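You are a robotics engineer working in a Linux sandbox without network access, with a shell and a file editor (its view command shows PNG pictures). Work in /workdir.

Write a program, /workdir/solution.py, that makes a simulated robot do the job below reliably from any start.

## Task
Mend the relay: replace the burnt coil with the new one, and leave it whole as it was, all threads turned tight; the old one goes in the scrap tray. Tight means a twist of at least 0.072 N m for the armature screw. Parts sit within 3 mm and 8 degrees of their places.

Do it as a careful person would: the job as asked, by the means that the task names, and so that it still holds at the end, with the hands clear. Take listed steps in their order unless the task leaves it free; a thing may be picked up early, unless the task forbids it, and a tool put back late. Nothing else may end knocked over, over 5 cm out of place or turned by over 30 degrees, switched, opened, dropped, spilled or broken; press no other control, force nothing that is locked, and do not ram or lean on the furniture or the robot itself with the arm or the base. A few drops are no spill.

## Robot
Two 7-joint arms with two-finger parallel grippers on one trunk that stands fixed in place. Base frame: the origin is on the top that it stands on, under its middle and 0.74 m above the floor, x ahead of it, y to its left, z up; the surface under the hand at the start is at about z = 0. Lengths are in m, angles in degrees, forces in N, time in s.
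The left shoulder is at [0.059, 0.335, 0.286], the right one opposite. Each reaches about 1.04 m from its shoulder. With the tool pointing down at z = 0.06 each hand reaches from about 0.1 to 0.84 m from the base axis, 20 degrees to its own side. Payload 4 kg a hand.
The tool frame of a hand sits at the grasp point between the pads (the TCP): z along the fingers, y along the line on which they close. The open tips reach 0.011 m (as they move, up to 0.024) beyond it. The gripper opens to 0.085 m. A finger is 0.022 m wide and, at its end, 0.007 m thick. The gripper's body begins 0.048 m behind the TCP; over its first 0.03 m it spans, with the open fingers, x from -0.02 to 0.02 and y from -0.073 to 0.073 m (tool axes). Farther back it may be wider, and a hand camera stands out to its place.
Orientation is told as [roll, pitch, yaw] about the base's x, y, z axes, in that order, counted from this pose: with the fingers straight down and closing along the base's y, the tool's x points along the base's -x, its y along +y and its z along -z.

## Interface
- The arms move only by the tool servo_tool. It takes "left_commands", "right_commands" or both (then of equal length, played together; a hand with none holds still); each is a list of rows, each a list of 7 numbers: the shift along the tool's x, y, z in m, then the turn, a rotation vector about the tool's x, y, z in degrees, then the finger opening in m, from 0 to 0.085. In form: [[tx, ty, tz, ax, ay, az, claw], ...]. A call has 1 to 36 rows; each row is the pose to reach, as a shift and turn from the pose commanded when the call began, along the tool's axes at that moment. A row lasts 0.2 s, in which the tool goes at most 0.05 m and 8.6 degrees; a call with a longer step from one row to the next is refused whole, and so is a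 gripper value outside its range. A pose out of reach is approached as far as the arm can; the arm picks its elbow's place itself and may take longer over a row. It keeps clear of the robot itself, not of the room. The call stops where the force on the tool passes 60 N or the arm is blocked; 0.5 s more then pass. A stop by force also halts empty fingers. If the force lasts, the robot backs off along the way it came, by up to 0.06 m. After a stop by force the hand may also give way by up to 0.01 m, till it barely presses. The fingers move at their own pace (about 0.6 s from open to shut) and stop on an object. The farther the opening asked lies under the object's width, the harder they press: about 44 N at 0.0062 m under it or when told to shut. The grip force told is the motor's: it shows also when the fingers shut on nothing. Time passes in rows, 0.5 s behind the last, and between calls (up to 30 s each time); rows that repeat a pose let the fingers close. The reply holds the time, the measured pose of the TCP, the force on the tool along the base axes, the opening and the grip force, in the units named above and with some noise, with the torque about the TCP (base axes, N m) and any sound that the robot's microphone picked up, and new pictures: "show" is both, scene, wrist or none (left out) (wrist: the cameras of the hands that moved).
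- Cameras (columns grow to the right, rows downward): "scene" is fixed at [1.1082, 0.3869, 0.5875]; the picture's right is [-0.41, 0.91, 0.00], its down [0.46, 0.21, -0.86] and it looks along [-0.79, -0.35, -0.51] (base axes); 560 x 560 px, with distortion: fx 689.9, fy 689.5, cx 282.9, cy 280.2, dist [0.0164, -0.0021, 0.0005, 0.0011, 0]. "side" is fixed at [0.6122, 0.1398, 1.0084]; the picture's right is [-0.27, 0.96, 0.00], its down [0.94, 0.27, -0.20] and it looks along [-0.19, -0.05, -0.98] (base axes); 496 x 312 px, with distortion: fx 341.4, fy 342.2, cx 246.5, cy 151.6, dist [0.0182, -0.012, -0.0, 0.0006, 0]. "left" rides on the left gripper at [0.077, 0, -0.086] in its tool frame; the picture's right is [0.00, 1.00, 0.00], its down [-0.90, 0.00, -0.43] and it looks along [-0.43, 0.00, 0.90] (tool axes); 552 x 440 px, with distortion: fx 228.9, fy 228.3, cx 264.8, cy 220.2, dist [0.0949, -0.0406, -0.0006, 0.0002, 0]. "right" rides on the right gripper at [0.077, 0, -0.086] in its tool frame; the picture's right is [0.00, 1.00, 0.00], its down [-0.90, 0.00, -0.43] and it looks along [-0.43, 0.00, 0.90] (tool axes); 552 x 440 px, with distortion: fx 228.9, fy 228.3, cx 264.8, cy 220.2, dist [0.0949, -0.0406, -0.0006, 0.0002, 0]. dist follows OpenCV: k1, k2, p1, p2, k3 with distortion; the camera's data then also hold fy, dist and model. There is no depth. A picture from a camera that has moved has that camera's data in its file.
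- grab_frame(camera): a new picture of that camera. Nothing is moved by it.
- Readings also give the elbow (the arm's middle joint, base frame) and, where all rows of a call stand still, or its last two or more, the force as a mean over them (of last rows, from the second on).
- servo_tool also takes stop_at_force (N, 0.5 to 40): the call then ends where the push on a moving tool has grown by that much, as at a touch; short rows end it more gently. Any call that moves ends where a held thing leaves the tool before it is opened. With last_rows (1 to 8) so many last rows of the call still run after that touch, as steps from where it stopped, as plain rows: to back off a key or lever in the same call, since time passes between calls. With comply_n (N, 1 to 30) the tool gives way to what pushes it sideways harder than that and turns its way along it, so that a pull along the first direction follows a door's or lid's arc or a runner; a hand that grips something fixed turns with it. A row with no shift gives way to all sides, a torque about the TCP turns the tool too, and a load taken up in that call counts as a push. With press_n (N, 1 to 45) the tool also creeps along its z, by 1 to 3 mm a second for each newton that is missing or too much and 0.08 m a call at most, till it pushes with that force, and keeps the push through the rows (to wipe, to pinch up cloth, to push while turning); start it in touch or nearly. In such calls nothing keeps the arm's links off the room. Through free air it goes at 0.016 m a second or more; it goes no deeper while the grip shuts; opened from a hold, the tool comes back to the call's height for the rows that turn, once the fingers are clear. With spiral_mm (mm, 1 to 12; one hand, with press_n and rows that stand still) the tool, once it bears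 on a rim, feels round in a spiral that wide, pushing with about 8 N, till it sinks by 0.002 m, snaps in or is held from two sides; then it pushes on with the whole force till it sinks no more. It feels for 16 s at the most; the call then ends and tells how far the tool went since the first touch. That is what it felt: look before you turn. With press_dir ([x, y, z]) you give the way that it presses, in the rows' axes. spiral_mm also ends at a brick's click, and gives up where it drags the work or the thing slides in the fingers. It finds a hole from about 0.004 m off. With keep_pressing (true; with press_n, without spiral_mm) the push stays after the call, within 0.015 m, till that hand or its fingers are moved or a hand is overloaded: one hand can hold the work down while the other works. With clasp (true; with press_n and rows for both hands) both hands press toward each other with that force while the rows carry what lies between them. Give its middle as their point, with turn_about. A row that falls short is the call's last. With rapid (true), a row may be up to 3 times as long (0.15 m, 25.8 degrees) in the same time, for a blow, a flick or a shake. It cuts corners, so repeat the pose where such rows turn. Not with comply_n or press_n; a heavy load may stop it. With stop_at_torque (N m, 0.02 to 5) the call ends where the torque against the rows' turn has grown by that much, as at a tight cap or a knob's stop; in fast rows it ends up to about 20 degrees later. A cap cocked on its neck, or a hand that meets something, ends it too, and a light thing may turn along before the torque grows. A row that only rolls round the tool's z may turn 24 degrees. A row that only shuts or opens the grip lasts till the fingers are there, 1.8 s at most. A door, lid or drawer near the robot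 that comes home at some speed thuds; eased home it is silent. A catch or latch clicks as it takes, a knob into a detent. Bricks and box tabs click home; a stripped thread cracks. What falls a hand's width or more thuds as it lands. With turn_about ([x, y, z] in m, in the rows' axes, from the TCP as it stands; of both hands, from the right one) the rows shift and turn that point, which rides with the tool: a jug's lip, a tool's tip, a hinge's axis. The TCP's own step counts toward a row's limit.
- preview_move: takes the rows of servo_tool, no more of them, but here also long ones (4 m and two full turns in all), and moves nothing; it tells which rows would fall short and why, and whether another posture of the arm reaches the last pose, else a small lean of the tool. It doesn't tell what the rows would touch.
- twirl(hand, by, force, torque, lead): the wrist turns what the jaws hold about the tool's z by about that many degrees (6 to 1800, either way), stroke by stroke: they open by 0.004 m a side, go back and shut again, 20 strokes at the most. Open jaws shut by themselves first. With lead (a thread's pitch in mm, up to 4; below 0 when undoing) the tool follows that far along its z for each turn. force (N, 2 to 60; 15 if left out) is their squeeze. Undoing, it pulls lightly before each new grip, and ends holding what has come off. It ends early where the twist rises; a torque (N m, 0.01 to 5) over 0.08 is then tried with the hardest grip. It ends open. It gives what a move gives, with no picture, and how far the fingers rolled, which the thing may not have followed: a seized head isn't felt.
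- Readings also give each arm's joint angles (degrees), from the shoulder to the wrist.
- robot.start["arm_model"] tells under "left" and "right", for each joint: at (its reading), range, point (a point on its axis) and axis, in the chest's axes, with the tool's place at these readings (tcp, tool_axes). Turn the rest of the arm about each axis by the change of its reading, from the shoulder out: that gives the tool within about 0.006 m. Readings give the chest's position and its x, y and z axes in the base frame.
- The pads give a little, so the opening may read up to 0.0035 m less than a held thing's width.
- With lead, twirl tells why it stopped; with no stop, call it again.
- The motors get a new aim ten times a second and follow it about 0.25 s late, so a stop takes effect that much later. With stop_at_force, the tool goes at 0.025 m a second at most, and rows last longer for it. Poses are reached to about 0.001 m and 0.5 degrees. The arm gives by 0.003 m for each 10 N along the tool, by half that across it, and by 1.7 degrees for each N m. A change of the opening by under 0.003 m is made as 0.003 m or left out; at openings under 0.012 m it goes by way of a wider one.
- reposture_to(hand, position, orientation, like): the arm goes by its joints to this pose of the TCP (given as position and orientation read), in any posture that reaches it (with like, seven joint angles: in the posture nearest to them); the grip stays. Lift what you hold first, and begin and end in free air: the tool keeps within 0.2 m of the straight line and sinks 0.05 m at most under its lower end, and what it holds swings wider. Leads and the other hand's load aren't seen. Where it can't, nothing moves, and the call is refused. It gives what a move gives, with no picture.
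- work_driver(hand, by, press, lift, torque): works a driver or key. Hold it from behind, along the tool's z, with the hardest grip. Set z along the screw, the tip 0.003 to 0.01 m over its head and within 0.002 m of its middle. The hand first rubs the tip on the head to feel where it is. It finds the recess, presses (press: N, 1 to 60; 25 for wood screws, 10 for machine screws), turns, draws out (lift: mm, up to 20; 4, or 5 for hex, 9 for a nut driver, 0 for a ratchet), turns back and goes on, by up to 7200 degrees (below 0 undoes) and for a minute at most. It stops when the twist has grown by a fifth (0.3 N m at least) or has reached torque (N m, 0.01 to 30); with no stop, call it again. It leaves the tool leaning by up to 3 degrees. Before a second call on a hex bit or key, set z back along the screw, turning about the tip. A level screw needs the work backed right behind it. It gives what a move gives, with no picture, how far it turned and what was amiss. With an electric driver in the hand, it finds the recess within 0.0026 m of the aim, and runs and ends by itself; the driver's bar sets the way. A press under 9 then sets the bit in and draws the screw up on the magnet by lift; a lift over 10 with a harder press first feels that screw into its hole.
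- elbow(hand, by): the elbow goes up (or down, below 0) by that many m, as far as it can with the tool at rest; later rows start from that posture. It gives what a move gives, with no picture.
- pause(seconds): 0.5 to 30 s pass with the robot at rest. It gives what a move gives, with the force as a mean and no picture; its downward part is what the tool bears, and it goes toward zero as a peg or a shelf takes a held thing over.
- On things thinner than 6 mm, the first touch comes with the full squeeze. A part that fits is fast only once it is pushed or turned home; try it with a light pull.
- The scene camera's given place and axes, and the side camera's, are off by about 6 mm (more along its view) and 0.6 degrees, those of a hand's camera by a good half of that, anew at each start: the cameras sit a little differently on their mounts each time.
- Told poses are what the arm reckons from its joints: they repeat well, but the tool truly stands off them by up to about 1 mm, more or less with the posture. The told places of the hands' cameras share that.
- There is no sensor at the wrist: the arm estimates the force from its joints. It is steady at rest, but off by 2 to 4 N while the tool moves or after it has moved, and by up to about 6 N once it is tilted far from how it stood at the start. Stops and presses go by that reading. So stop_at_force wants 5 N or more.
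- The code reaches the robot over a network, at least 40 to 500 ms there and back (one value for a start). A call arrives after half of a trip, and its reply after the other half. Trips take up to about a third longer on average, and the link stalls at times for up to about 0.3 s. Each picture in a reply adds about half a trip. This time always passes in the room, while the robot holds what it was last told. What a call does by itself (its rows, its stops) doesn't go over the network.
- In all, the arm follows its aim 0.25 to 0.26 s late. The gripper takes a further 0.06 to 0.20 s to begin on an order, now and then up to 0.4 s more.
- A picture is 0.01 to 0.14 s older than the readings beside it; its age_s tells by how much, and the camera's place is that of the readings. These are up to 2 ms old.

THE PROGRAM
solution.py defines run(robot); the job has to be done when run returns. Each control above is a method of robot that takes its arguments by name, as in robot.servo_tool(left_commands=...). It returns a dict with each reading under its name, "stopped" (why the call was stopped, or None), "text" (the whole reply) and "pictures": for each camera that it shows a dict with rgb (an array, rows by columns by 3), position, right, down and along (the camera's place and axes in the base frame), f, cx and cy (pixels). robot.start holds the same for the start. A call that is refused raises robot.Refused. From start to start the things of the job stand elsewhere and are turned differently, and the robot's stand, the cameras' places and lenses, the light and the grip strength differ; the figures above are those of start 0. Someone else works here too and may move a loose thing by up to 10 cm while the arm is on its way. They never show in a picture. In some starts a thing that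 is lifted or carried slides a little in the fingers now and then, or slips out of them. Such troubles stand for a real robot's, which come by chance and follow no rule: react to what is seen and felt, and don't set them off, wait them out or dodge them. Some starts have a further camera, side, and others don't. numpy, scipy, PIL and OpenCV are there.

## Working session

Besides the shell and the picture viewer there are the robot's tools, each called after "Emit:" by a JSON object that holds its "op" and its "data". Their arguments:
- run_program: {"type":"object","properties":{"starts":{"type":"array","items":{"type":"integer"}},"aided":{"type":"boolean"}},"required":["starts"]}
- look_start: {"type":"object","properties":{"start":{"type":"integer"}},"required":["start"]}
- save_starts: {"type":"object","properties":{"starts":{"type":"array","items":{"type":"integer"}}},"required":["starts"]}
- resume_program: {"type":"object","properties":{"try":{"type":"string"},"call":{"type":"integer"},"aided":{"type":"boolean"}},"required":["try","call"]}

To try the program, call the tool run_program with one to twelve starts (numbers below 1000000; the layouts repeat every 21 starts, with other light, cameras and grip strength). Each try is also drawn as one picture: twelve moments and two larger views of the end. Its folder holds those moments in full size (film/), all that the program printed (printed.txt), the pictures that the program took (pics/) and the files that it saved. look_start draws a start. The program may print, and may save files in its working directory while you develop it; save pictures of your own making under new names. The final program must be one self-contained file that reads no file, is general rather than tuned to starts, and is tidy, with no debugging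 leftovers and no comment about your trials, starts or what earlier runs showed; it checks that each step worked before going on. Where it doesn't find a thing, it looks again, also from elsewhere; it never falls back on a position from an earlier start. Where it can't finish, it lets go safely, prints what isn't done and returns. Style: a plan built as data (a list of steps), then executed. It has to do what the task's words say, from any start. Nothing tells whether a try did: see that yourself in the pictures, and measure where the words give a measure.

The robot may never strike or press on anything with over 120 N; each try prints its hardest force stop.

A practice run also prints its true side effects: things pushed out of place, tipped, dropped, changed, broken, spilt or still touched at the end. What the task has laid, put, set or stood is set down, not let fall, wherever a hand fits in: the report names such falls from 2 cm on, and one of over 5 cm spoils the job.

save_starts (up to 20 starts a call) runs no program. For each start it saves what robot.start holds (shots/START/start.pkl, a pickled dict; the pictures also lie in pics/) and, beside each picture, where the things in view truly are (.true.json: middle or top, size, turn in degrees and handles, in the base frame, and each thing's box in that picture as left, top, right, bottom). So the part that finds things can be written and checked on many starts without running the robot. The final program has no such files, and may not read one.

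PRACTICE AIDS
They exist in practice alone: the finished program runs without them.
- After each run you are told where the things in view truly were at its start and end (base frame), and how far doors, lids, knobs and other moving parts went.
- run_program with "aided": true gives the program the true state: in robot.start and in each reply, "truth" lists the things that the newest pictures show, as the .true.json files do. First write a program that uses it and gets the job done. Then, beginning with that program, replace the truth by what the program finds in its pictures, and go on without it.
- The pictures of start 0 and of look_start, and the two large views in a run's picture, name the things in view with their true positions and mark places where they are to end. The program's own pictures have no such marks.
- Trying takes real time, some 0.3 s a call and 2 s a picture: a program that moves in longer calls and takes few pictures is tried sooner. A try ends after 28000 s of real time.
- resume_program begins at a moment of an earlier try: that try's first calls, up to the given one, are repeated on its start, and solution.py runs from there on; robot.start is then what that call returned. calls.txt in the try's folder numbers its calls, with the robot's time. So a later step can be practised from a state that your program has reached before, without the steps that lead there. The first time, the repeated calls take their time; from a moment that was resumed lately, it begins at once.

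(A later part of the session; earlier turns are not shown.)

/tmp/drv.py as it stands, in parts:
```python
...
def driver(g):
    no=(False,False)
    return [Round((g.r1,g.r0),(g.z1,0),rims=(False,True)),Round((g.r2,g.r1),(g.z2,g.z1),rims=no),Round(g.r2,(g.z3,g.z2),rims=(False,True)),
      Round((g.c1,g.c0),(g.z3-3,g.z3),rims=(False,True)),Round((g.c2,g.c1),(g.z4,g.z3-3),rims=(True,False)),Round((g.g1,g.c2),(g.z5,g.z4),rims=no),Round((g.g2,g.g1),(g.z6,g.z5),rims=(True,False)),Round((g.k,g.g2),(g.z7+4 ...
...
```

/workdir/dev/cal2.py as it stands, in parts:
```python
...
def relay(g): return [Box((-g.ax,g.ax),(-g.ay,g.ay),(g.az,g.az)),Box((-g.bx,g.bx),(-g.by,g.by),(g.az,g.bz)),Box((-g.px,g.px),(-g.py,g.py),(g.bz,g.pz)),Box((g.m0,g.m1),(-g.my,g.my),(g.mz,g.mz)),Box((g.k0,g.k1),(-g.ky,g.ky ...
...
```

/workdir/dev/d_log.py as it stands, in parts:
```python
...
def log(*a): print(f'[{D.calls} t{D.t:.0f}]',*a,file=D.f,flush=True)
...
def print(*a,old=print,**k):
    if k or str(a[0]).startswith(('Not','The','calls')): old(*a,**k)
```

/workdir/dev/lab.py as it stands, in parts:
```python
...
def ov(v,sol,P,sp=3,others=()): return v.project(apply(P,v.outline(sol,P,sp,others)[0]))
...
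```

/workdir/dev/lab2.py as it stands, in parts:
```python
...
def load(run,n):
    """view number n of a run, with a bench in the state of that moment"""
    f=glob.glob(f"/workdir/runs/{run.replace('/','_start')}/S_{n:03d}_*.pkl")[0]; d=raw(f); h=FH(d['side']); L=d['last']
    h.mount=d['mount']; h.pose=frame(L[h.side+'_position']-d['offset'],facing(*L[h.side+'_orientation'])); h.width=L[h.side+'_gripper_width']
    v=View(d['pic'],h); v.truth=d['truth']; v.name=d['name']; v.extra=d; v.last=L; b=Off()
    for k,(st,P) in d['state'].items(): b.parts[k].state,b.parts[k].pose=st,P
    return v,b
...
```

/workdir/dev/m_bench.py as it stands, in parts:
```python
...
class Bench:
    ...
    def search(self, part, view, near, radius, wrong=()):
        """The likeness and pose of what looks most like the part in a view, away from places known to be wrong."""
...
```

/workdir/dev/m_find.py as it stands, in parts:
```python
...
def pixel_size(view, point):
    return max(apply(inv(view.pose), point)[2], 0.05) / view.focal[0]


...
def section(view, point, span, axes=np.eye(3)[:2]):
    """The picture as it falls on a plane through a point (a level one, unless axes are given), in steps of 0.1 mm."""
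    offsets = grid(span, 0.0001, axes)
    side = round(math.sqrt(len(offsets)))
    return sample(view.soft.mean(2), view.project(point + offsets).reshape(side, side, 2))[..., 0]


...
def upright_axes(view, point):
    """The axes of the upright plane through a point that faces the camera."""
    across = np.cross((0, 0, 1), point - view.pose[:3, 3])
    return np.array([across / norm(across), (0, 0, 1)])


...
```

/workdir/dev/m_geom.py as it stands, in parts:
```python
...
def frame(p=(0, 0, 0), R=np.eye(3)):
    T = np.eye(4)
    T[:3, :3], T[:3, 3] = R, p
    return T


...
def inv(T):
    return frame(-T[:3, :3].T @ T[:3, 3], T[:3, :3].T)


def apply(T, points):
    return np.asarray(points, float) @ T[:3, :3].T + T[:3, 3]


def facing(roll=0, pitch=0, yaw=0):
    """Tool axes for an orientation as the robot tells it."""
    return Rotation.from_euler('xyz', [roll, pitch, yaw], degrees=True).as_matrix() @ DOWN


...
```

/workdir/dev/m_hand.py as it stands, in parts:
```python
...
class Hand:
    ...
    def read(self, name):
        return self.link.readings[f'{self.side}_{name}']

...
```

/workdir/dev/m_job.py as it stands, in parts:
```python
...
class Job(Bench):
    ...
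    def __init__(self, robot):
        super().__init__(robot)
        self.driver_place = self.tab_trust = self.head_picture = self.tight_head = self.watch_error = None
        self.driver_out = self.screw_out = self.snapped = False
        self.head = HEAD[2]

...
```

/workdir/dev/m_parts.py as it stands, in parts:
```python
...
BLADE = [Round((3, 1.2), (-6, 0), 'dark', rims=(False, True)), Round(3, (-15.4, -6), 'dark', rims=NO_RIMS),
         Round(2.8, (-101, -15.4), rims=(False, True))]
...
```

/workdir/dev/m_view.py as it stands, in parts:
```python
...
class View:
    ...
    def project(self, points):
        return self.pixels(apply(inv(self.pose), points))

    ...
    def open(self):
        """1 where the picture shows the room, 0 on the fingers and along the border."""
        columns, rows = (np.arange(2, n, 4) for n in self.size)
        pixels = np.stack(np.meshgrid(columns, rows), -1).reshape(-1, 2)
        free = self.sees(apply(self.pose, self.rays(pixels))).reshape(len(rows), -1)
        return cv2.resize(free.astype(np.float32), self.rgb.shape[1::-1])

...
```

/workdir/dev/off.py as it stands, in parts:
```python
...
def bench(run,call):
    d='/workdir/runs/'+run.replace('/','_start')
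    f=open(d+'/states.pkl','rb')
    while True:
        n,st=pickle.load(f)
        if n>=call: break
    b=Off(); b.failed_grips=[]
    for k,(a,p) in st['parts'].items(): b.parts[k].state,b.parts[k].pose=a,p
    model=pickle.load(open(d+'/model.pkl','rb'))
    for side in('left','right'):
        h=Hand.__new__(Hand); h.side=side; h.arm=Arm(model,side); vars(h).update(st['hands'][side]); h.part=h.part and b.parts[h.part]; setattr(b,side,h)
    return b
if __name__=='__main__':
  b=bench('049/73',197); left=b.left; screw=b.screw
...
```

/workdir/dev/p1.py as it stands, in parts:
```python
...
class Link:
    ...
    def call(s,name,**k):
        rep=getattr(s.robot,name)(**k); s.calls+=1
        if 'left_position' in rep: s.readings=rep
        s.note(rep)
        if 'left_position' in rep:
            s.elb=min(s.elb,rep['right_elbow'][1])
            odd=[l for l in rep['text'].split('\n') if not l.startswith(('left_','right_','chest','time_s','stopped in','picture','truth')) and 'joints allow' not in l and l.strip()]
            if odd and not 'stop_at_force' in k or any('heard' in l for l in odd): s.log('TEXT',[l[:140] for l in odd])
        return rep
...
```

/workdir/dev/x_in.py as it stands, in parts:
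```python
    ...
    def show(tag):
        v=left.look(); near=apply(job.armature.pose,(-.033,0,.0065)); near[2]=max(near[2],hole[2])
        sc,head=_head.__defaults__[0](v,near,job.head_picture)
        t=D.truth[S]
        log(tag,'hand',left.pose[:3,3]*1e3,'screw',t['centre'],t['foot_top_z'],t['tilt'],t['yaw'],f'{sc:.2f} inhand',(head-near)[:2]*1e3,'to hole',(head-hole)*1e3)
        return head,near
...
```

View /workdir/m.png

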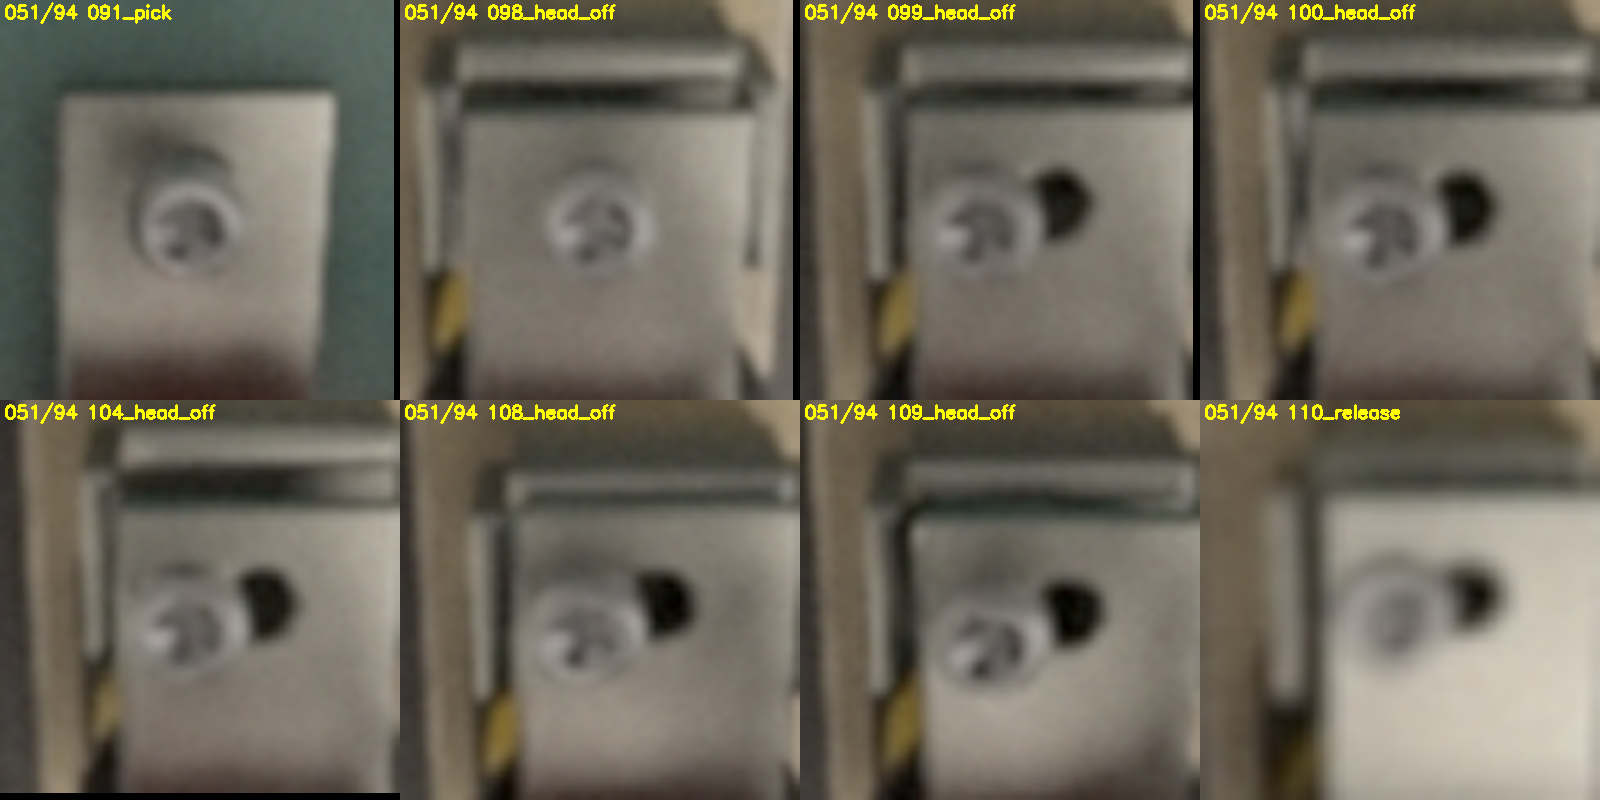

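```bash
cd /workdir && grep -n "==" runs/051_start88/log.txt | head -40; W=200 ./lg 051/88 380 760 | cut -c1-170 | grep -v " match"| head -150
```

```text
8:[0 t0] == survey
45:[14 t60] == set_aside
53:[29 t113] == measure_relay
58:[44 t169] == undo_screw
168:[391 t961] == return_driver
175:[415 t1018] == ready_coil
191:[448 t1096] == set_aside
201:[472 t1146] == scrap_coil
208:[488 t1188] == fit_coil
218:[507 t1232] == fit_armature
237:[547 t1314] == tighten_screw
521:[1729 t3882] == recover
523:[1730 t3884] == tighten_screw
528:[1732 t3887] == recover
530:[1733 t3888] == tighten_screw
535:[1735 t3890] == recover
537:[1736 t3890] == tighten_screw
542:[1738 t3892] == recover
544:[1739 t3893] == tighten_screw
549:[1741 t3895] == recover
551:[1742 t3896] == tighten_screw
556:[1744 t3898] == recover
558:[1745 t3899] == tighten_screw
563:[1747 t3901] == recover
565:[1748 t3902] == tighten_screw
570:[1750 t3904] == recover
572:[1751 t3905] == tighten_screw
577:[1753 t3907] == recover
579:[1754 t3908] == tighten_screw
584:[1756 t3910] == recover
586:[1757 t3911] == tighten_screw
591:[1759 t3913] == recover
[383 t942] peek 122 0.54 [5.47 0.59 -12.43] true -12.9
[383 t942] side 122_peek 0.89 h 88.4 u 0.3 true 0.089 0
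[386 t954] stroke -1 6 head 88.4 False d 176.0 top 0.089
[391 t961] peek 123 0.54 [4.69 -0.01 -11.02] true -12.4
[391 t961] side 123_peek 0.92 h 88.2 u 0.0 true 0.089 0
[391 t961] == return_driver
[402 t988] close right True 0.0271 [2.2, 1.0, -2.1] [0.1, -44.9, 97.8] q [47. 42. -4. 94. -72. 31. -72.]
[403 t990] SLIDE cross screwdriver right [13.81 -1.65 10.78] belief [14.39 -0. 14.56] yaw -82.0 tilt 45 z 0.132
[408 t1004] hold 124_review_hold 0.63 err [-0.4 -0.54 -4.29] yaw -0.1 tilt 0/1
[412 t1013] lower driver -0.2 [318.79 182.23] q [64. 53. 1. 78. -1. 50. -98.] err [-0.6 -0.24 -3.29] yaw -0.1 tilt 0/1
[413 t1015] AT cross screwdriver [0.331, 0.174, 0.015] yaw -36.0 tilt 0
[415 t1018] == ready_coil
[429 t1052] MOVED coil [0.866, 0.266, 0.029] yaw 162.0 tilt 17
[429 t1052] close left True 0.0368 [1.7, -2.2, 1.0] [0.0, 33.8, 175.1] q [4. 63. -0. 61. -0. 22. 1.]
[430 t1054] INHAND coil left [-6.22 -0.17 12.31] belief [-12.74 0. 17.1] yaw 162.0 tilt 17 z 0.037
[431 t1056] REVIEW new coil 129_review_hold [5.71 -0.14 -1.71] [-0.03 -0.63 -0.] err [1.01 -0.11 -3.02] yaw -19.2 tilt 10/17
[431 t1056] spot new coil [480. 309.91 0.48] 135
[436 t1072] lower new coil 0.4 [479.7 303.7] q [68. 66. 58. 109. -14. 38. -92.] err [0.64 2.15 -1.2] yaw -24.3 tilt 0/7
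[437 t1074] AT coil [0.479, 0.305, 0.021] yaw -111.0 tilt 0
[443 t1086] tabs 132_ready_coil 0.083 true side 1
[447 t1094] tabs 133_ready_coil 0.390 true side 90
[448 t1096] == set_aside
[459 t1120] close left True 0.0221 [0.8, -0.4, -1.6] [0.3, 0.0, -0.1] q [21. 43. -3. 83. 3. 55. 155.]
[460 t1124] INHAND relay armature left [7.2 0.29 19.1] belief [6. 0. 19.31] yaw 180.0 tilt 0 z 0.095
[462 t1126] spot armature [535.85 239.91 0.48] 0
[469 t1142] lower armature -0.1 [535.7 240.1] q [3. 45. -12. 98. 14. 38. 158.] err [0.73 0.07 -0.32] yaw 0.0 tilt 0/0
[470 t1143] AT relay armature [0.529, 0.24, 0.007] yaw -180.0 tilt 0
[472 t1146] == scrap_coil
[478 t1165] close left True 0.0336 [0.5, 0.4, -1.1] [-0.2, 0.3, -179.7] q [24. 45. 1. 85. -1. 50. -23.]
[479 t1167] INHAND burnt coil left [0.6 -0.16 20.] belief [0.25 0. 19.31] yaw -180.0 tilt 0 z 0.065
[485 t1184] lower burnt coil 0.4 [323.4 -4.7] q [55. 38. 4. 110. -4. 32. -62.] err [-0.17 0.44 0.3] yaw 0.5 tilt 0/0
[486 t1185] AT burnt coil [0.324, -0.005, 0.025] yaw -167.0 tilt 0
[488 t1188] == fit_coil
[498 t1209] close left True 0.0361 [0.8, -0.1, -1.1] [-0.2, -0.3, -110.7] q [4. 40. 1. 111. -1. 30. -71.]
[499 t1211] INHAND coil left [0.62 0.44 6.3] belief [-0.04 0. 5.36] yaw -111.0 tilt 0 z 0.033
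[503 t1225] lower new coil 0.4 [556.2 119.5] q [14. 48. -15. 85. 15. 50. -35.] err [0.16 -0.47 0.74] yaw 0.4 tilt 0/0
[504 t1227] press 12 {} [556.3 119.5 59.] [-3.9, 1.6, 11.3]
[505 t1229] AT coil [0.556, 0.12, 0.053] yaw -180.0 tilt 0
[507 t1232] == fit_armature
[522 t1270] close left True 0.0221 [0.7, 0.4, -1.0] [-0.2, 0.2, -0.3] q [3. 45. -11. 98. 12. 38. 159.]
[522 t1270] hole 151_pick 0.38 [-2. 0.8]
[523 t1272] INHAND relay armature left [6.64 0.73 19.62] belief [5.61 0. 19.18] yaw 180.0 tilt 0 z 0.019
[527 t1281] head 153_head_off 0.83 off [-0.7 -0.3] to hole [-0.86 -0.37 4.29] true [-0.85 0.11] [0.08, 0.093] 0
[529 t1285] head 154_head_off 0.83 off [-0.7 -0.3] to hole [0.28 0.23 2.94] true [0.15 0.11] [0.079, 0.092] 0
[531 t1288] head 155_head_off 0.83 off [-0.7 -0.2] to hole [-0.32 0.33 3.74] true [0.15 0.11] [0.08, 0.093] 0
[533 t1292] head 156_head_off 0.83 off [-0.7 -0.2] to hole [0.18 -0.37 4.14] true [0.15 -0.89] [0.08, 0.093] 0
[535 t1296] head 157_head_off 0.83 off [-0.7 -0.3] to hole [-0.22 0.03 4.04] true [0.15 0.11] [0.08, 0.093] 0
[537 t1299] head 158_head_off 0.77 off [-0.4 -0.4] to hole [-0.06 -0.17 0.89] true [0.15 0.11] [0.077, 0.09] 0
[539 t1302] head 159_head_off 0.81 off [-0.2 -0.5] to hole [0.14 -0.07 0.] true [0.15 0.11] [0.076, 0.089] 0
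[543 t1308] lower armature 0.7 [557.8 119.3] q [15. 44. -13. 82. 11. 55. 148.] err [0.19 0.31 0.42] yaw 0.2 tilt 0/1
[544 t1309] head 160_head_off 0.89 off [-0.4 0.6] to hole [-0.06 -0.07 0.] true [0.15 0.11] [0.076, 0.089] 0
[545 t1311] AT relay armature [0.552, 0.119, 0.084] yaw -180.0 tilt 0
[547 t1314] hole 161_release 0.49 [2. 1.6]
[547 t1314] == tighten_screw
[560 t1344] close right True 0.0281 [0.3, 0.5, 0.5] [0.3, 0.2, 143.7] q [64. 53. 1. 77. -0. 50. -100.]
[561 t1346] INHAND cross screwdriver right [20.47 -0.18 10.46] belief [19.65 0. 14.33] yaw -36.0 tilt 0 z 0.026
[567 t1357] hold 165_review_hold 0.59 err [-1.49 2.46 -2.03] yaw -0.1 tilt 45/45
[574 t1372] close left True 0.0292 [1.5, -1.4, -1.9] [41.7, 0.3, -172.4] q [-39. 22. -4. 128. -41. 60. 58.]
[575 t1373] INHAND cross screwdriver left [0.92 3.35 67.15] belief [0. 0. 67.] yaw -82.0 tilt 45 z 0.128
[582 t1390] peek 166 0.54 [0.09 -0.12 -0.96] true -0.5
[583 t1393] SLIDE cross screwdriver left [2.62 3.9 62.09] belief [0.04 -0.05 66.04] yaw 160.0 tilt 87 z 0.217
[587 t1403] SLIDE cross screwdriver left [3.12 3.99 59.11] belief [0.04 -0.05 66.04] yaw -35.0 tilt 86 z 0.221
[588 t1404] tip 169 0.37 [2.67 -0.53 -5.52] true -6.8
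[591 t1409] peek 170 0.56 [4.59 1.36 -7.7] true -6.2
[594 t1417] peek 171 0.50 [1.19 -1.97 -4.93] true -6.3
[600 t1431] tip 174 0.39 [-0.56 -0.96 -7.14] true -6.9
[605 t1438] peek 175 0.55 [1.02 -1.48 -12.99] true -6.4
[608 t1446] peek 176 0.58 [0.44 -0.94 -6.83] true -6.2
[614 t1461] tip 179 0.42 [-0.05 -0.93 -6.79] true -6.0
[616 t1464] peek 180 0.56 [3.41 -0.65 -10.11] true -6.5
[619 t1472] peek 181 0.53 [0.8 -1.11 -7.05] true -6.5
[625 t1486] tip 184 0.44 [1.82 -0.65 -6.98] true -6.6
[627 t1490] peek 185 0.56 [6.33 2.82 -9.16] true -6.7
[630 t1497] peek 186 0.47 [2.63 -2.26 -9.42] true -8.9
[631 t1500] SLIDE cross screwdriver left [3.25 3.53 56.31] belief [0.95 -0.82 57.6] yaw 162.0 tilt 87 z 0.215
[636 t1512] tip 189 0.42 [2.72 -2.38 -9.33] true -9.4
[641 t1519] peek 190 0.58 [5.71 0.49 -12.03] true -9.7
[644 t1527] peek 191 0.59 [2.6 -2.18 -9.59] true -9.1
[650 t1542] tip 194 0.42 [1.89 -0.72 -10.12] true -9.0
[655 t1549] peek 195 0.57 [4.23 -0.4 -14.78] true -9.3
[658 t1557] peek 196 0.53 [3.08 -1.12 -10.15] true -9.5
[664 t1571] tip 199 0.45 [1.37 -0.91 -9.64] true -9.6
[668 t1577] peek 200 0.58 [3.37 -2.32 -13.18] true -9.5
[671 t1585] peek 201 0.51 [2.43 -1.96 -9.32] true -8.9
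[677 t1599] tip 204 0.43 [2.38 -1.57 -9.31] true -9.3
[682 t1606] peek 205 0.56 [7.6 2.02 -11.35] true -9.1
[685 t1614] peek 206 0.53 [3.05 -2.16 -9.64] true -9.3
[688 t1622] SLIDE cross screwdriver left [3.09 3.55 53.38] belief [1.1 -0.78 57.39] yaw -120.0 tilt 87 z 0.217
[691 t1629] tip 209 0.35 [1.54 -1.58 -12.33] true -12.7
[696 t1636] peek 210 0.54 [5.23 0.75 -17.83] true -13.1
[699 t1644] peek 211 0.51 [2.26 -2.19 -12.63] true -12.9
[705 t1658] tip 214 0.40 [2.05 -1.68 -12.77] true -12.8
[707 t1661] peek 215 0.54 [4.44 -0.07 -15.74] true -12.5
[710 t1669] peek 216 0.56 [2.08 -2.12 -12.84] true -12.3
[716 t1684] tip 219 0.42 [2.16 0.41 -13.22] true -13.2
[721 t1691] peek 220 0.54 [4.74 -0.27 -17.35] true -13.2
[724 t1699] peek 221 0.53 [2.26 -0.24 -13.41] true -12.3
[730 t1713] tip 224 0.41 [2.62 -0.29 -13.26] true -13.2
[733 t1718] peek 225 0.56 [6.46 1.37 -17.32] true -13.1
[736 t1726] peek 226 0.52 [2.43 -1.19 -12.66] true -12.6
[742 t1740] tip 229 0.42 [2.27 -1.68 -12.64] true -12.8
[745 t1744] peek 230 0.54 [5.65 0.98 -15.75] true -12.8
[748 t1752] peek 231 0.52 [2.37 -2.12 -12.8] true -12.3
[754 t1767] tip 234 0.41 [0.56 -0.19 -12.76] true -12.7
[758 t1773] peek 235 0.57 [5.68 0.88 -13.8] true -12.9
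```

```bash
cd /workdir && sed -n '237,290p' runs/051_start88/log.txt | cut -c1-230; echo ...; sed -n '505,530p' runs/051_start88/log.txt | cut -c1-260; sed -n '58,90p' runs/051_start88/log.txt | cut -c1-200
```

```text
[547 t1314] == tighten_screw
[552 t1330]  match driver parked 162_pick 0.69 d [0.19 0.45 0.  ] err [ 0.9  -0.43 -3.07] yaw -0.1 tilt 0/0
[553 t1332]  match driver parked 163_pick 0.69 d [-0.73  0.04  0.  ] err [ 0.17 -0.39 -3.07] yaw -0.4 tilt 0/0
[559 t1342]  match driver parked 164_pick 0.78 d [-0.53  0.39  0.  ] err [-0.37 -0.01 -3.07] yaw -0.5 tilt 0/0
[560 t1344]  close right True 0.0281 [0.3, 0.5, 0.5] [0.3, 0.2, 143.7] q [  64.   53.    1.   77.   -0.   50. -100.]
[561 t1346] INHAND cross screwdriver right [20.47 -0.18 10.46] belief [19.65  0.   14.33] yaw -36.0 tilt 0 z 0.026
[567 t1357]  hold 165_review_hold 0.59 err [-1.49  2.46 -2.03] yaw -0.1 tilt 45/45
[574 t1372]  close left True 0.0292 [1.5, -1.4, -1.9] [41.7, 0.3, -172.4] q [-39.  22.  -4. 128. -41.  60.  58.]
[575 t1373] INHAND cross screwdriver left [ 0.92  3.35 67.15] belief [ 0.  0. 67.] yaw -82.0 tilt 45 z 0.128
[582 t1390]  peek 166 0.54 [ 0.09 -0.12 -0.96] true -0.5
[583 t1393] SLIDE cross screwdriver left [ 2.62  3.9  62.09] belief [ 0.04 -0.05 66.04] yaw 160.0 tilt 87 z 0.217
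[587 t1403] SLIDE cross screwdriver left [ 3.12  3.99 59.11] belief [ 0.04 -0.05 66.04] yaw -35.0 tilt 86 z 0.221
[588 t1404]  tip 169 0.37 [ 2.67 -0.53 -5.52] true -6.8
[591 t1409]  peek 170 0.56 [ 4.59  1.36 -7.7 ] true -6.2
[594 t1417]  peek 171 0.50 [ 1.19 -1.97 -4.93] true -6.3
[600 t1431]  tip 174 0.39 [-0.56 -0.96 -7.14] true -6.9
[605 t1438]  peek 175 0.55 [  1.02  -1.48 -12.99] true -6.4
[608 t1446]  peek 176 0.58 [ 0.44 -0.94 -6.83] true -6.2
[614 t1461]  tip 179 0.42 [-0.05 -0.93 -6.79] true -6.0
[616 t1464]  peek 180 0.56 [  3.41  -0.65 -10.11] true -6.5
[619 t1472]  peek 181 0.53 [ 0.8  -1.11 -7.05] true -6.5
[625 t1486]  tip 184 0.44 [ 1.82 -0.65 -6.98] true -6.6
[627 t1490]  peek 185 0.56 [ 6.33  2.82 -9.16] true -6.7
[630 t1497]  peek 186 0.47 [ 2.63 -2.26 -9.42] true -8.9
[631 t1500] SLIDE cross screwdriver left [ 3.25  3.53 56.31] belief [ 0.95 -0.82 57.6 ] yaw 162.0 tilt 87 z 0.215
[636 t1512]  tip 189 0.42 [ 2.72 -2.38 -9.33] true -9.4
[641 t1519]  peek 190 0.58 [  5.71   0.49 -12.03] true -9.7
[644 t1527]  peek 191 0.59 [ 2.6  -2.18 -9.59] true -9.1
[650 t1542]  tip 194 0.42 [  1.89  -0.72 -10.12] true -9.0
[655 t1549]  peek 195 0.57 [  4.23  -0.4  -14.78] true -9.3
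[658 t1557]  peek 196 0.53 [  3.08  -1.12 -10.15] true -9.5
[664 t1571]  tip 199 0.45 [ 1.37 -0.91 -9.64] true -9.6
[668 t1577]  peek 200 0.58 [  3.37  -2.32 -13.18] true -9.5
[671 t1585]  peek 201 0.51 [ 2.43 -1.96 -9.32] true -8.9
[677 t1599]  tip 204 0.43 [ 2.38 -1.57 -9.31] true -9.3
[682 t1606]  peek 205 0.56 [  7.6    2.02 -11.35] true -9.1
[685 t1614]  peek 206 0.53 [ 3.05 -2.16 -9.64] true -9.3
[688 t1622] SLIDE cross screwdriver left [ 3.09  3.55 53.38] belief [ 1.1  -0.78 57.39] yaw -120.0 tilt 87 z 0.217
[691 t1629]  tip 209 0.35 [  1.54  -1.58 -12.33] true -12.7
[696 t1636]  peek 210 0.54 [  5.23   0.75 -17.83] true -13.1
[699 t1644]  peek 211 0.51 [  2.26  -2.19 -12.63] true -12.9
[705 t1658]  tip 214 0.40 [  2.05  -1.68 -12.77] true -12.8
[707 t1661]  peek 215 0.54 [  4.44  -0.07 -15.74] true -12.5
[710 t1669]  peek 216 0.56 [  2.08  -2.12 -12.84] true -12.3
[716 t1684]  tip 219 0.42 [  2.16   0.41 -13.22] true -13.2
[721 t1691]  peek 220 0.54 [  4.74  -0.27 -17.35] true -13.2
[724 t1699]  peek 221 0.53 [  2.26  -0.24 -13.41] true -12.3
[730 t1713]  tip 224 0.41 [  2.62  -0.29 -13.26] true -13.2
[733 t1718]  peek 225 0.56 [  6.46   1.37 -17.32] true -13.1
[736 t1726]  peek 226 0.52 [  2.43  -1.19 -12.66] true -12.6
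[742 t1740]  tip 229 0.42 [  2.27  -1.68 -12.64] true -12.8
[745 t1744]  peek 230 0.54 [  5.65   0.98 -15.75] true -12.8
[748 t1752]  peek 231 0.52 [  2.37  -2.12 -12.8 ] true -12.3
[754 t1767]  tip 234 0.41 [  0.56  -0.19 -12.76] true -12.7
...
[1671 t3754]  peek 579 0.55 [  2.68  -0.07 -13.51] true -12.3
[1677 t3768]  tip 582 0.45 [  2.36  -0.4  -13.67] true -12.9
[1682 t3776]  peek 583 0.56 [  4.83  -0.64 -19.02] true -13.3
[1685 t3784]  peek 584 0.54 [  2.38  -1.05 -13.48] true -13.3
[1691 t3798]  tip 587 0.43 [  3.77  -1.6  -13.4 ] true -12.4
[1696 t3805]  peek 588 0.55 [  8.36   1.98 -18.86] true -12.4
[1699 t3813]  peek 589 0.58 [  2.55  -1.14 -13.45] true -12.8
[1705 t3828]  tip 592 0.44 [  2.65  -0.22 -13.6 ] true -12.9
[1707 t3831]  peek 593 0.56 [  6.29   1.16 -19.45] true -12.5
[1710 t3839]  peek 594 0.56 [  2.5   -0.08 -13.55] true -12.8
[1716 t3853]  tip 597 0.43 [  2.8    0.28 -13.44] true -12.5
[1718 t3856]  peek 598 0.55 [  4.36  -0.22 -18.57] true -12.9
[1721 t3864]  peek 599 0.52 [  2.56  -0.05 -13.38] true -13.0
[1727 t3879]  tip 602 0.43 [  3.41  -1.13 -13.33] true -12.5
[1729 t3882]  peek 603 0.57 [  5.75   0.77 -17.33] true -12.8
[1729 t3882] TROUBLE Retry the screw does not follow the driver ['tighten_screw:2052', 'strokes:2031']
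[1729 t3882] == recover
[1730 t3884] TEXT ['right hand out of reach, approached as far as the arm can: row 4 (row 4: the arm would meet the other arm; short by 0.008 m and 0.0 degrees)']
[1730 t3884] == tighten_screw
[1730 t3884] REFUSED reposture_to it found no way there; nothing moved
[1731 t3886] TEXT ['right hand out of reach, approached as far as the arm can: row 1 (row 1: the arm would meet the other arm; short by 0.029 m and 0.0 degrees)']
[1732 t3887] TEXT ['right hand out of reach, approached as far as the arm can: row 1 (row 1: the arm would meet the other arm; short by 0.029 m and 0.0 degrees)']
[1732 t3887] TROUBLE Retry the right hand fell short of its goal ['tighten_screw:2052', 'strokes:2007', 'gauge_tip:1932', 'watch_screw:1901', 'travel:273', 'move:258']
[1732 t3887] == recover
[1733 t3888] TEXT ['right hand out of reach, approached as far as the arm can: row 1 (row 1: the arm would meet the other arm; short by 0.011 m and 0.0 degrees)']
[1733 t3888] == tighten_screw
[44 t169] == undo_screw
[47 t181]  match driver parked 020_pick 0.71 d [2.26 0.63 0.  ] err [ 0.02 -0.48 -3.07] yaw 0.1 tilt 0/0
[48 t183]  match driver parked 021_pick 0.69 d [-0.51 -0.15  0.  ] err [-0.49 -0.63 -3.07] yaw -0.0 tilt 0/0
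[52 t190]  match driver parked 022_pick 0.77 d [-0.66  0.39  0.  ] err [-1.14 -0.23 -3.07] yaw -0.1 tilt 0/0
[53 t192]  close right True 0.0281 [-0.3, 1.7, 0.4] [0.1, 0.0, 143.9] q [ 64.  53.   1.  77.  -1.  50. -99.]
[54 t194] INHAND cross screwdriver right [19.71  0.   10.49] belief [19.3   0.   14.46] yaw -36.0 tilt 0 z 0.026
[57 t202]  hold 023_review_hold 0.58 err [-1.46  2.17 -2.77] yaw -0.7 tilt 45/45
[64 t216]  close left True 0.0292 [0.3, -0.6, -0.8] [41.8, -0.1, -172.0] q [-39.  22.  -4. 128. -41.  60.  58.]
[65 t218] INHAND cross screwdriver left [ 1.39  3.63 67.25] belief [ 0.  0. 67.] yaw -81.0 tilt 45 z 0.128
[70 t232] SLIDE cross screwdriver left [ 1.61  3.84 63.1 ] belief [ 0.  0. 67.] yaw -154.0 tilt 87 z 0.24
[72 t235]  side 024_peek 0.92 h 83.7 u 0.4 true 0.084 0
[72 t235]  peek 024 0.46 [ 0.94 -1.99 -0.95] true -2.6
[78 t252]  tip 027 0.39 [-0.14 -0.76 -4.04] true -2.7
[80 t255]  peek 028 0.56 [-1.18 -1.88 -1.97] true -2.6
[80 t255]  side 028_peek 0.91 h 83.8 u 0.0 true 0.084 0
[83 t267]  stroke -1 6 head 83.8 False d 155.0 top 0.084
[86 t271]  peek 029 0.57 [-1.9  -1.8  -2.89] true -2.2
[86 t271]  side 029_peek 0.89 h 84.0 u -0.1 true 0.084 0
[89 t282]  stroke -1 6 head 84.0 False d 181.0 top 0.085
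[91 t285]  peek 030 0.53 [-3.22 -2.43 -2.47] true -2.5
[91 t285]  side 030_peek 0.91 h 84.2 u 0.1 true 0.085 0
[94 t296] SLIDE cross screwdriver left [ 0.71  3.51 60.41] belief [-0.05 -0.29 62.96] yaw 167.0 tilt 87 z 0.191
[94 t296]  stroke -1 6 head 84.2 False d 179.0 top 0.085
[98 t302]  peek 031 0.55 [-5.76 -2.76 -9.98] true -4.9
[101 t307]  peek 032 0.49 [-1.62 -1.99 -4.97] true -4.6
[107 t324]  tip 035 0.44 [-1.4   1.12 -5.99] true -5.5
[112 t331]  peek 036 0.56 [-1.41 -0.31 -5.09] true -4.7
[112 t331]  side 036_peek 0.91 h 84.4 u 0.1 true 0.085 0
[115 t343]  stroke -1 6 head 84.4 False d 181.0 top 0.086
[117 t346]  peek 037 0.54 [ -5.98  -2.52 -12.06] true -5.7
[120 t351]  peek 038 0.51 [-2.05  0.87 -7.21] true -5.0
[126 t368]  tip 041 0.41 [-3.2  -0.31 -7.32] true -4.6
[131 t375]  peek 042 0.55 [-1.76  0.55 -5.35] true -4.9
```

```bash
cd /workdir && cat > /tmp/a.py <<'E'
from lab2 import *
items=[]
for n in (170,175,180,185,600,601,602,603):
    v,b=load('051/88',n); c=apply(b.relay.pose,(-.025,0,.1)); u=v.project(c); h=.024/pixel_size(v,c)
    P=b.driver.pose
    items.append((v,[ov(v,BLADE,P,3)],[int(u[0]-h),int(u[1]-h),int(u[0]+h),int(u[1]+h)]))
    print(n,P[:3,3]*1e3,v.truth['armature screw']['foot_top_z'], v.last['left_joint angles'][6])
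show(items,4,W=400,dot=10)
E
./py /tmp/a.py
```

```text
170 [524.91 119.68  96.01] [0.076, 0.089] -73.0
175 [524.15 119.94  95.44] [0.076, 0.089] -72.9
180 [524.6  120.15  95.69] [0.076, 0.089] -72.4
185 [524.88 120.15  95.88] [0.076, 0.089] -72.7
600 [525.59 119.8  111.58] [0.075, 0.088] 105.5
601 [524.96 120.29 112.48] [0.075, 0.088] 30.0
602 [524.63 120.12 112.38] [0.075, 0.088] -45.4
603 [524.88 119.65  94.94] [0.075, 0.088] -49.7
```

View /workdir/m.png

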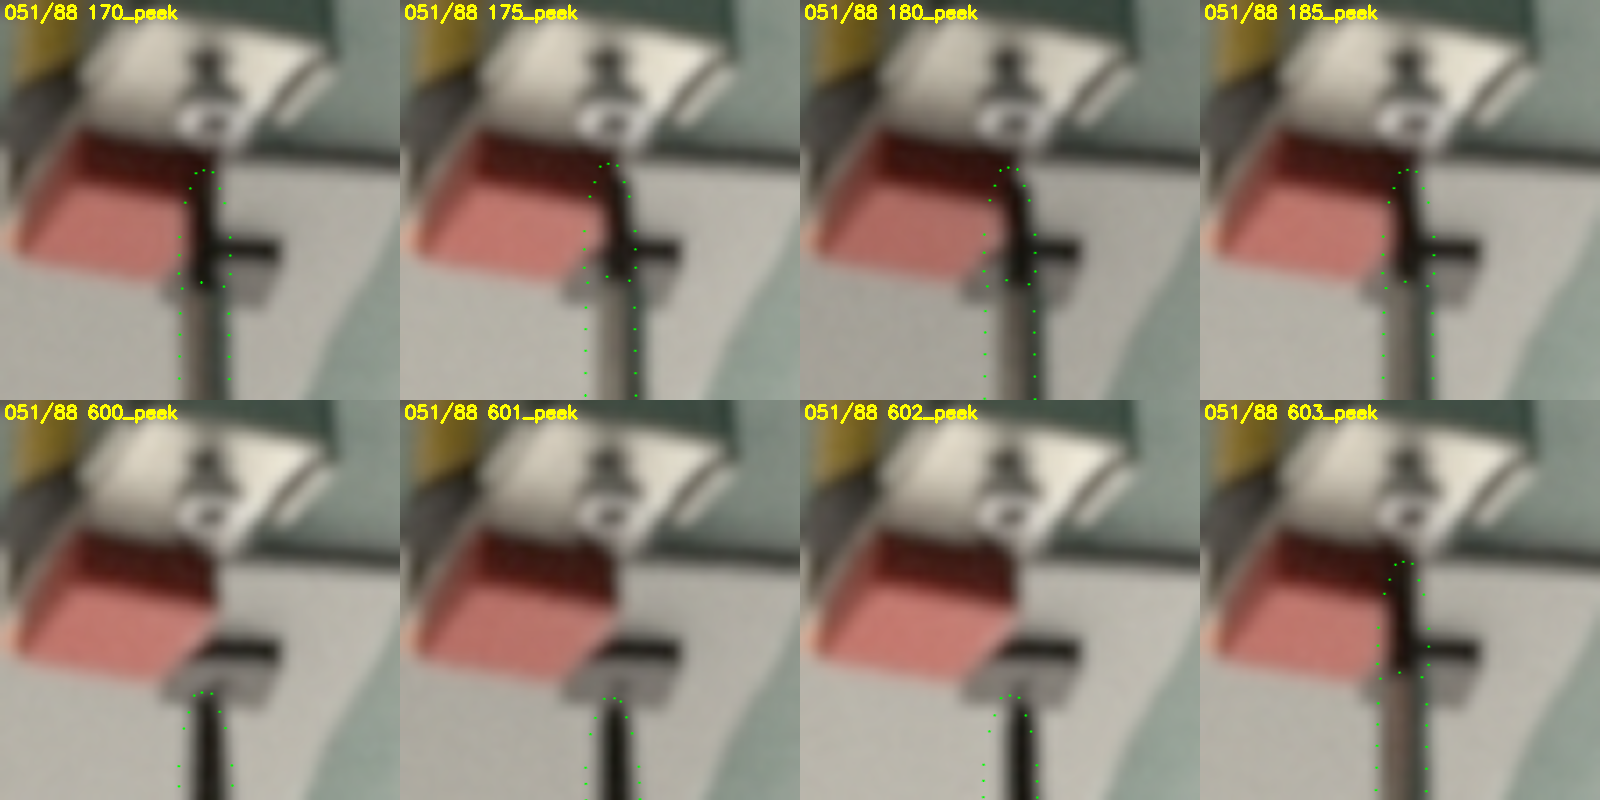

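```bash
cd /workdir && cat > /tmp/pk.py <<'E'
from lab2 import *
import re
from multiprocessing import Pool
# collect single peeks just over the screw: (run,n,expected)
def cases(r):
    L=open(f"/workdir/runs/{r.replace('/','_start')}/log.txt").read().split('\n'); out=[]; prev=None
    for l in L:
        m=re.search(r' (tip|peek) (\d+) ([\d.]+) \[(.*?)\] true (\S+)',l)
        if m: out.append((m[1],int(m[2]),float(m[3]),np.array(m[4].split(),float),None if m[5]=='None' else float(m[5])))
    return out
for r in sorted(d.split('/')[-1].replace('_start','/') for k in ('047','051') for d in glob.glob(f'/workdir/runs/{k}_start*')):
    c=cases(r); g=sum(x[0]=='tip' for x in c); p=sum(x[0]=='peek' for x in c)-g
    L=open(f"/workdir/runs/{r.replace('/','_start')}/log.txt").read()
    print(r,'gauges',g,'peeks',p,'strokes',L.count(' stroke '),'slides',L.count('SLIDE cross screwdriver left'))
E
./py /tmp/pk.py
```

```text
047/66 gauges 5 peeks 46 strokes 41 slides 7
047/73 gauges 49 peeks 64 strokes 15 slides 20
047/74 gauges 4 peeks 35 strokes 31 slides 0
047/75 gauges 4 peeks 36 strokes 32 slides 0
047/76 gauges 7 peeks 49 strokes 42 slides 8
047/77 gauges 5 peeks 46 strokes 41 slides 0
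047/78 gauges 10 peeks 39 strokes 29 slides 5
047/79 gauges 6 peeks 43 strokes 37 slides 0
047/80 gauges 11 peeks 32 strokes 21 slides 7
047/81 gauges 11 peeks 44 strokes 33 slides 0
047/82 gauges 6 peeks 21 strokes 15 slides 0
047/88 gauges 6 peeks 21 strokes 15 slides 4
051/101 gauges 5 peeks 45 strokes 40 slides 0
051/82 gauges 9 peeks 45 strokes 36 slides 0
051/84 gauges 12 peeks 57 strokes 45 slides 22
051/85 gauges 4 peeks 42 strokes 38 slides 0
051/86 gauges 8 peeks 47 strokes 39 slides 0
051/88 gauges 104 peeks 122 strokes 18 slides 7
051/89 gauges 7 peeks 54 strokes 47 slides 8
051/90 gauges 2 peeks 35 strokes 33 slides 0
051/91 gauges 8 peeks 47 strokes 39 slides 6
051/92 gauges 8 peeks 38 strokes 30 slides 0
051/93 gauges 8 peeks 40 strokes 32 slides 6
051/94 gauges 4 peeks 19 strokes 15 slides 25
```

```bash
cd /workdir && cat > /tmp/pkdata.py <<'E'
from lab2 import *
import re
def cases(r):
    d=f"/workdir/runs/{r.replace('/','_start')}"; L=open(d+'/log.txt').read().split('\n'); out=[]
    we=None; f=open(d+'/states.pkl','rb')
    while we is None:
        try: we=pickle.load(f)[1]['job'].get('watch_error')
        except EOFError: return []
    for l in L:
        m=re.search(r' (tip|peek) (\d+) ([\d.]+) \[(.*?)\] true (\S+)',l)
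        if m and m[5]!='None': out.append((m[1],int(m[2]),float(m[3]),np.array(m[4].split(),float),float(m[5])))
    res=[]
    for i,c in enumerate(out):
        if c[0]=='peek' and not(i+1<len(out) and out[i+1][0]=='tip') : res.append((r,c[1],c[3],c[4],we))
    return res
C=[]
for r in sorted(d.split('/')[-1].replace('_start','/') for k in ('047','051') for d in glob.glob(f'/workdir/runs/{k}_start*')):
    c=cases(r); C+=c[:45] if r not in('051/88',) else c[:40]
pickle.dump(C,open('/tmp/pk.pkl','wb')); print(len(C))
E
./py /tmp/pkdata.py
cat > /tmp/pk2.py <<'E'
from lab2 import *
C=pickle.load(open('/tmp/pk.pkl','rb'))
def get(c):
    r,n,old,true,we=c; v,b=load(r,n); v.tool=frame(-we)@v.tool; L=v.last
    P=frame(L['left_position'],facing(*L['left_orientation'])); return v,P,(inv(P)@b.driver.pose)[:3,3]
if __name__=='__main__':
    ims=[];seen=set()
    for c in C[3::5]:
        if c[0] in seen: continue
        seen.add(c[0]); v,P,tip=get(c); p=apply(P,tip)
        im=section(v,p+(0,0,.012),.02,upright_axes(v,p))[::-1,100:300]
        ims.append(np.clip(im*16,0,255).astype(np.uint8)[::1,::1]); cv2.putText(ims[-1],c[0],(2,15),0,.5,255,1)
    while len(ims)%8: ims.append(0*ims[0])
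    cv2.imwrite('/workdir/m.png',np.vstack([np.hstack(ims[i:i+8]) for i in range(0,len(ims),8)]))
E
cp /tmp/pk2.py dev/pk2.py; ./py /tmp/pk2.py
```

```text
935
```

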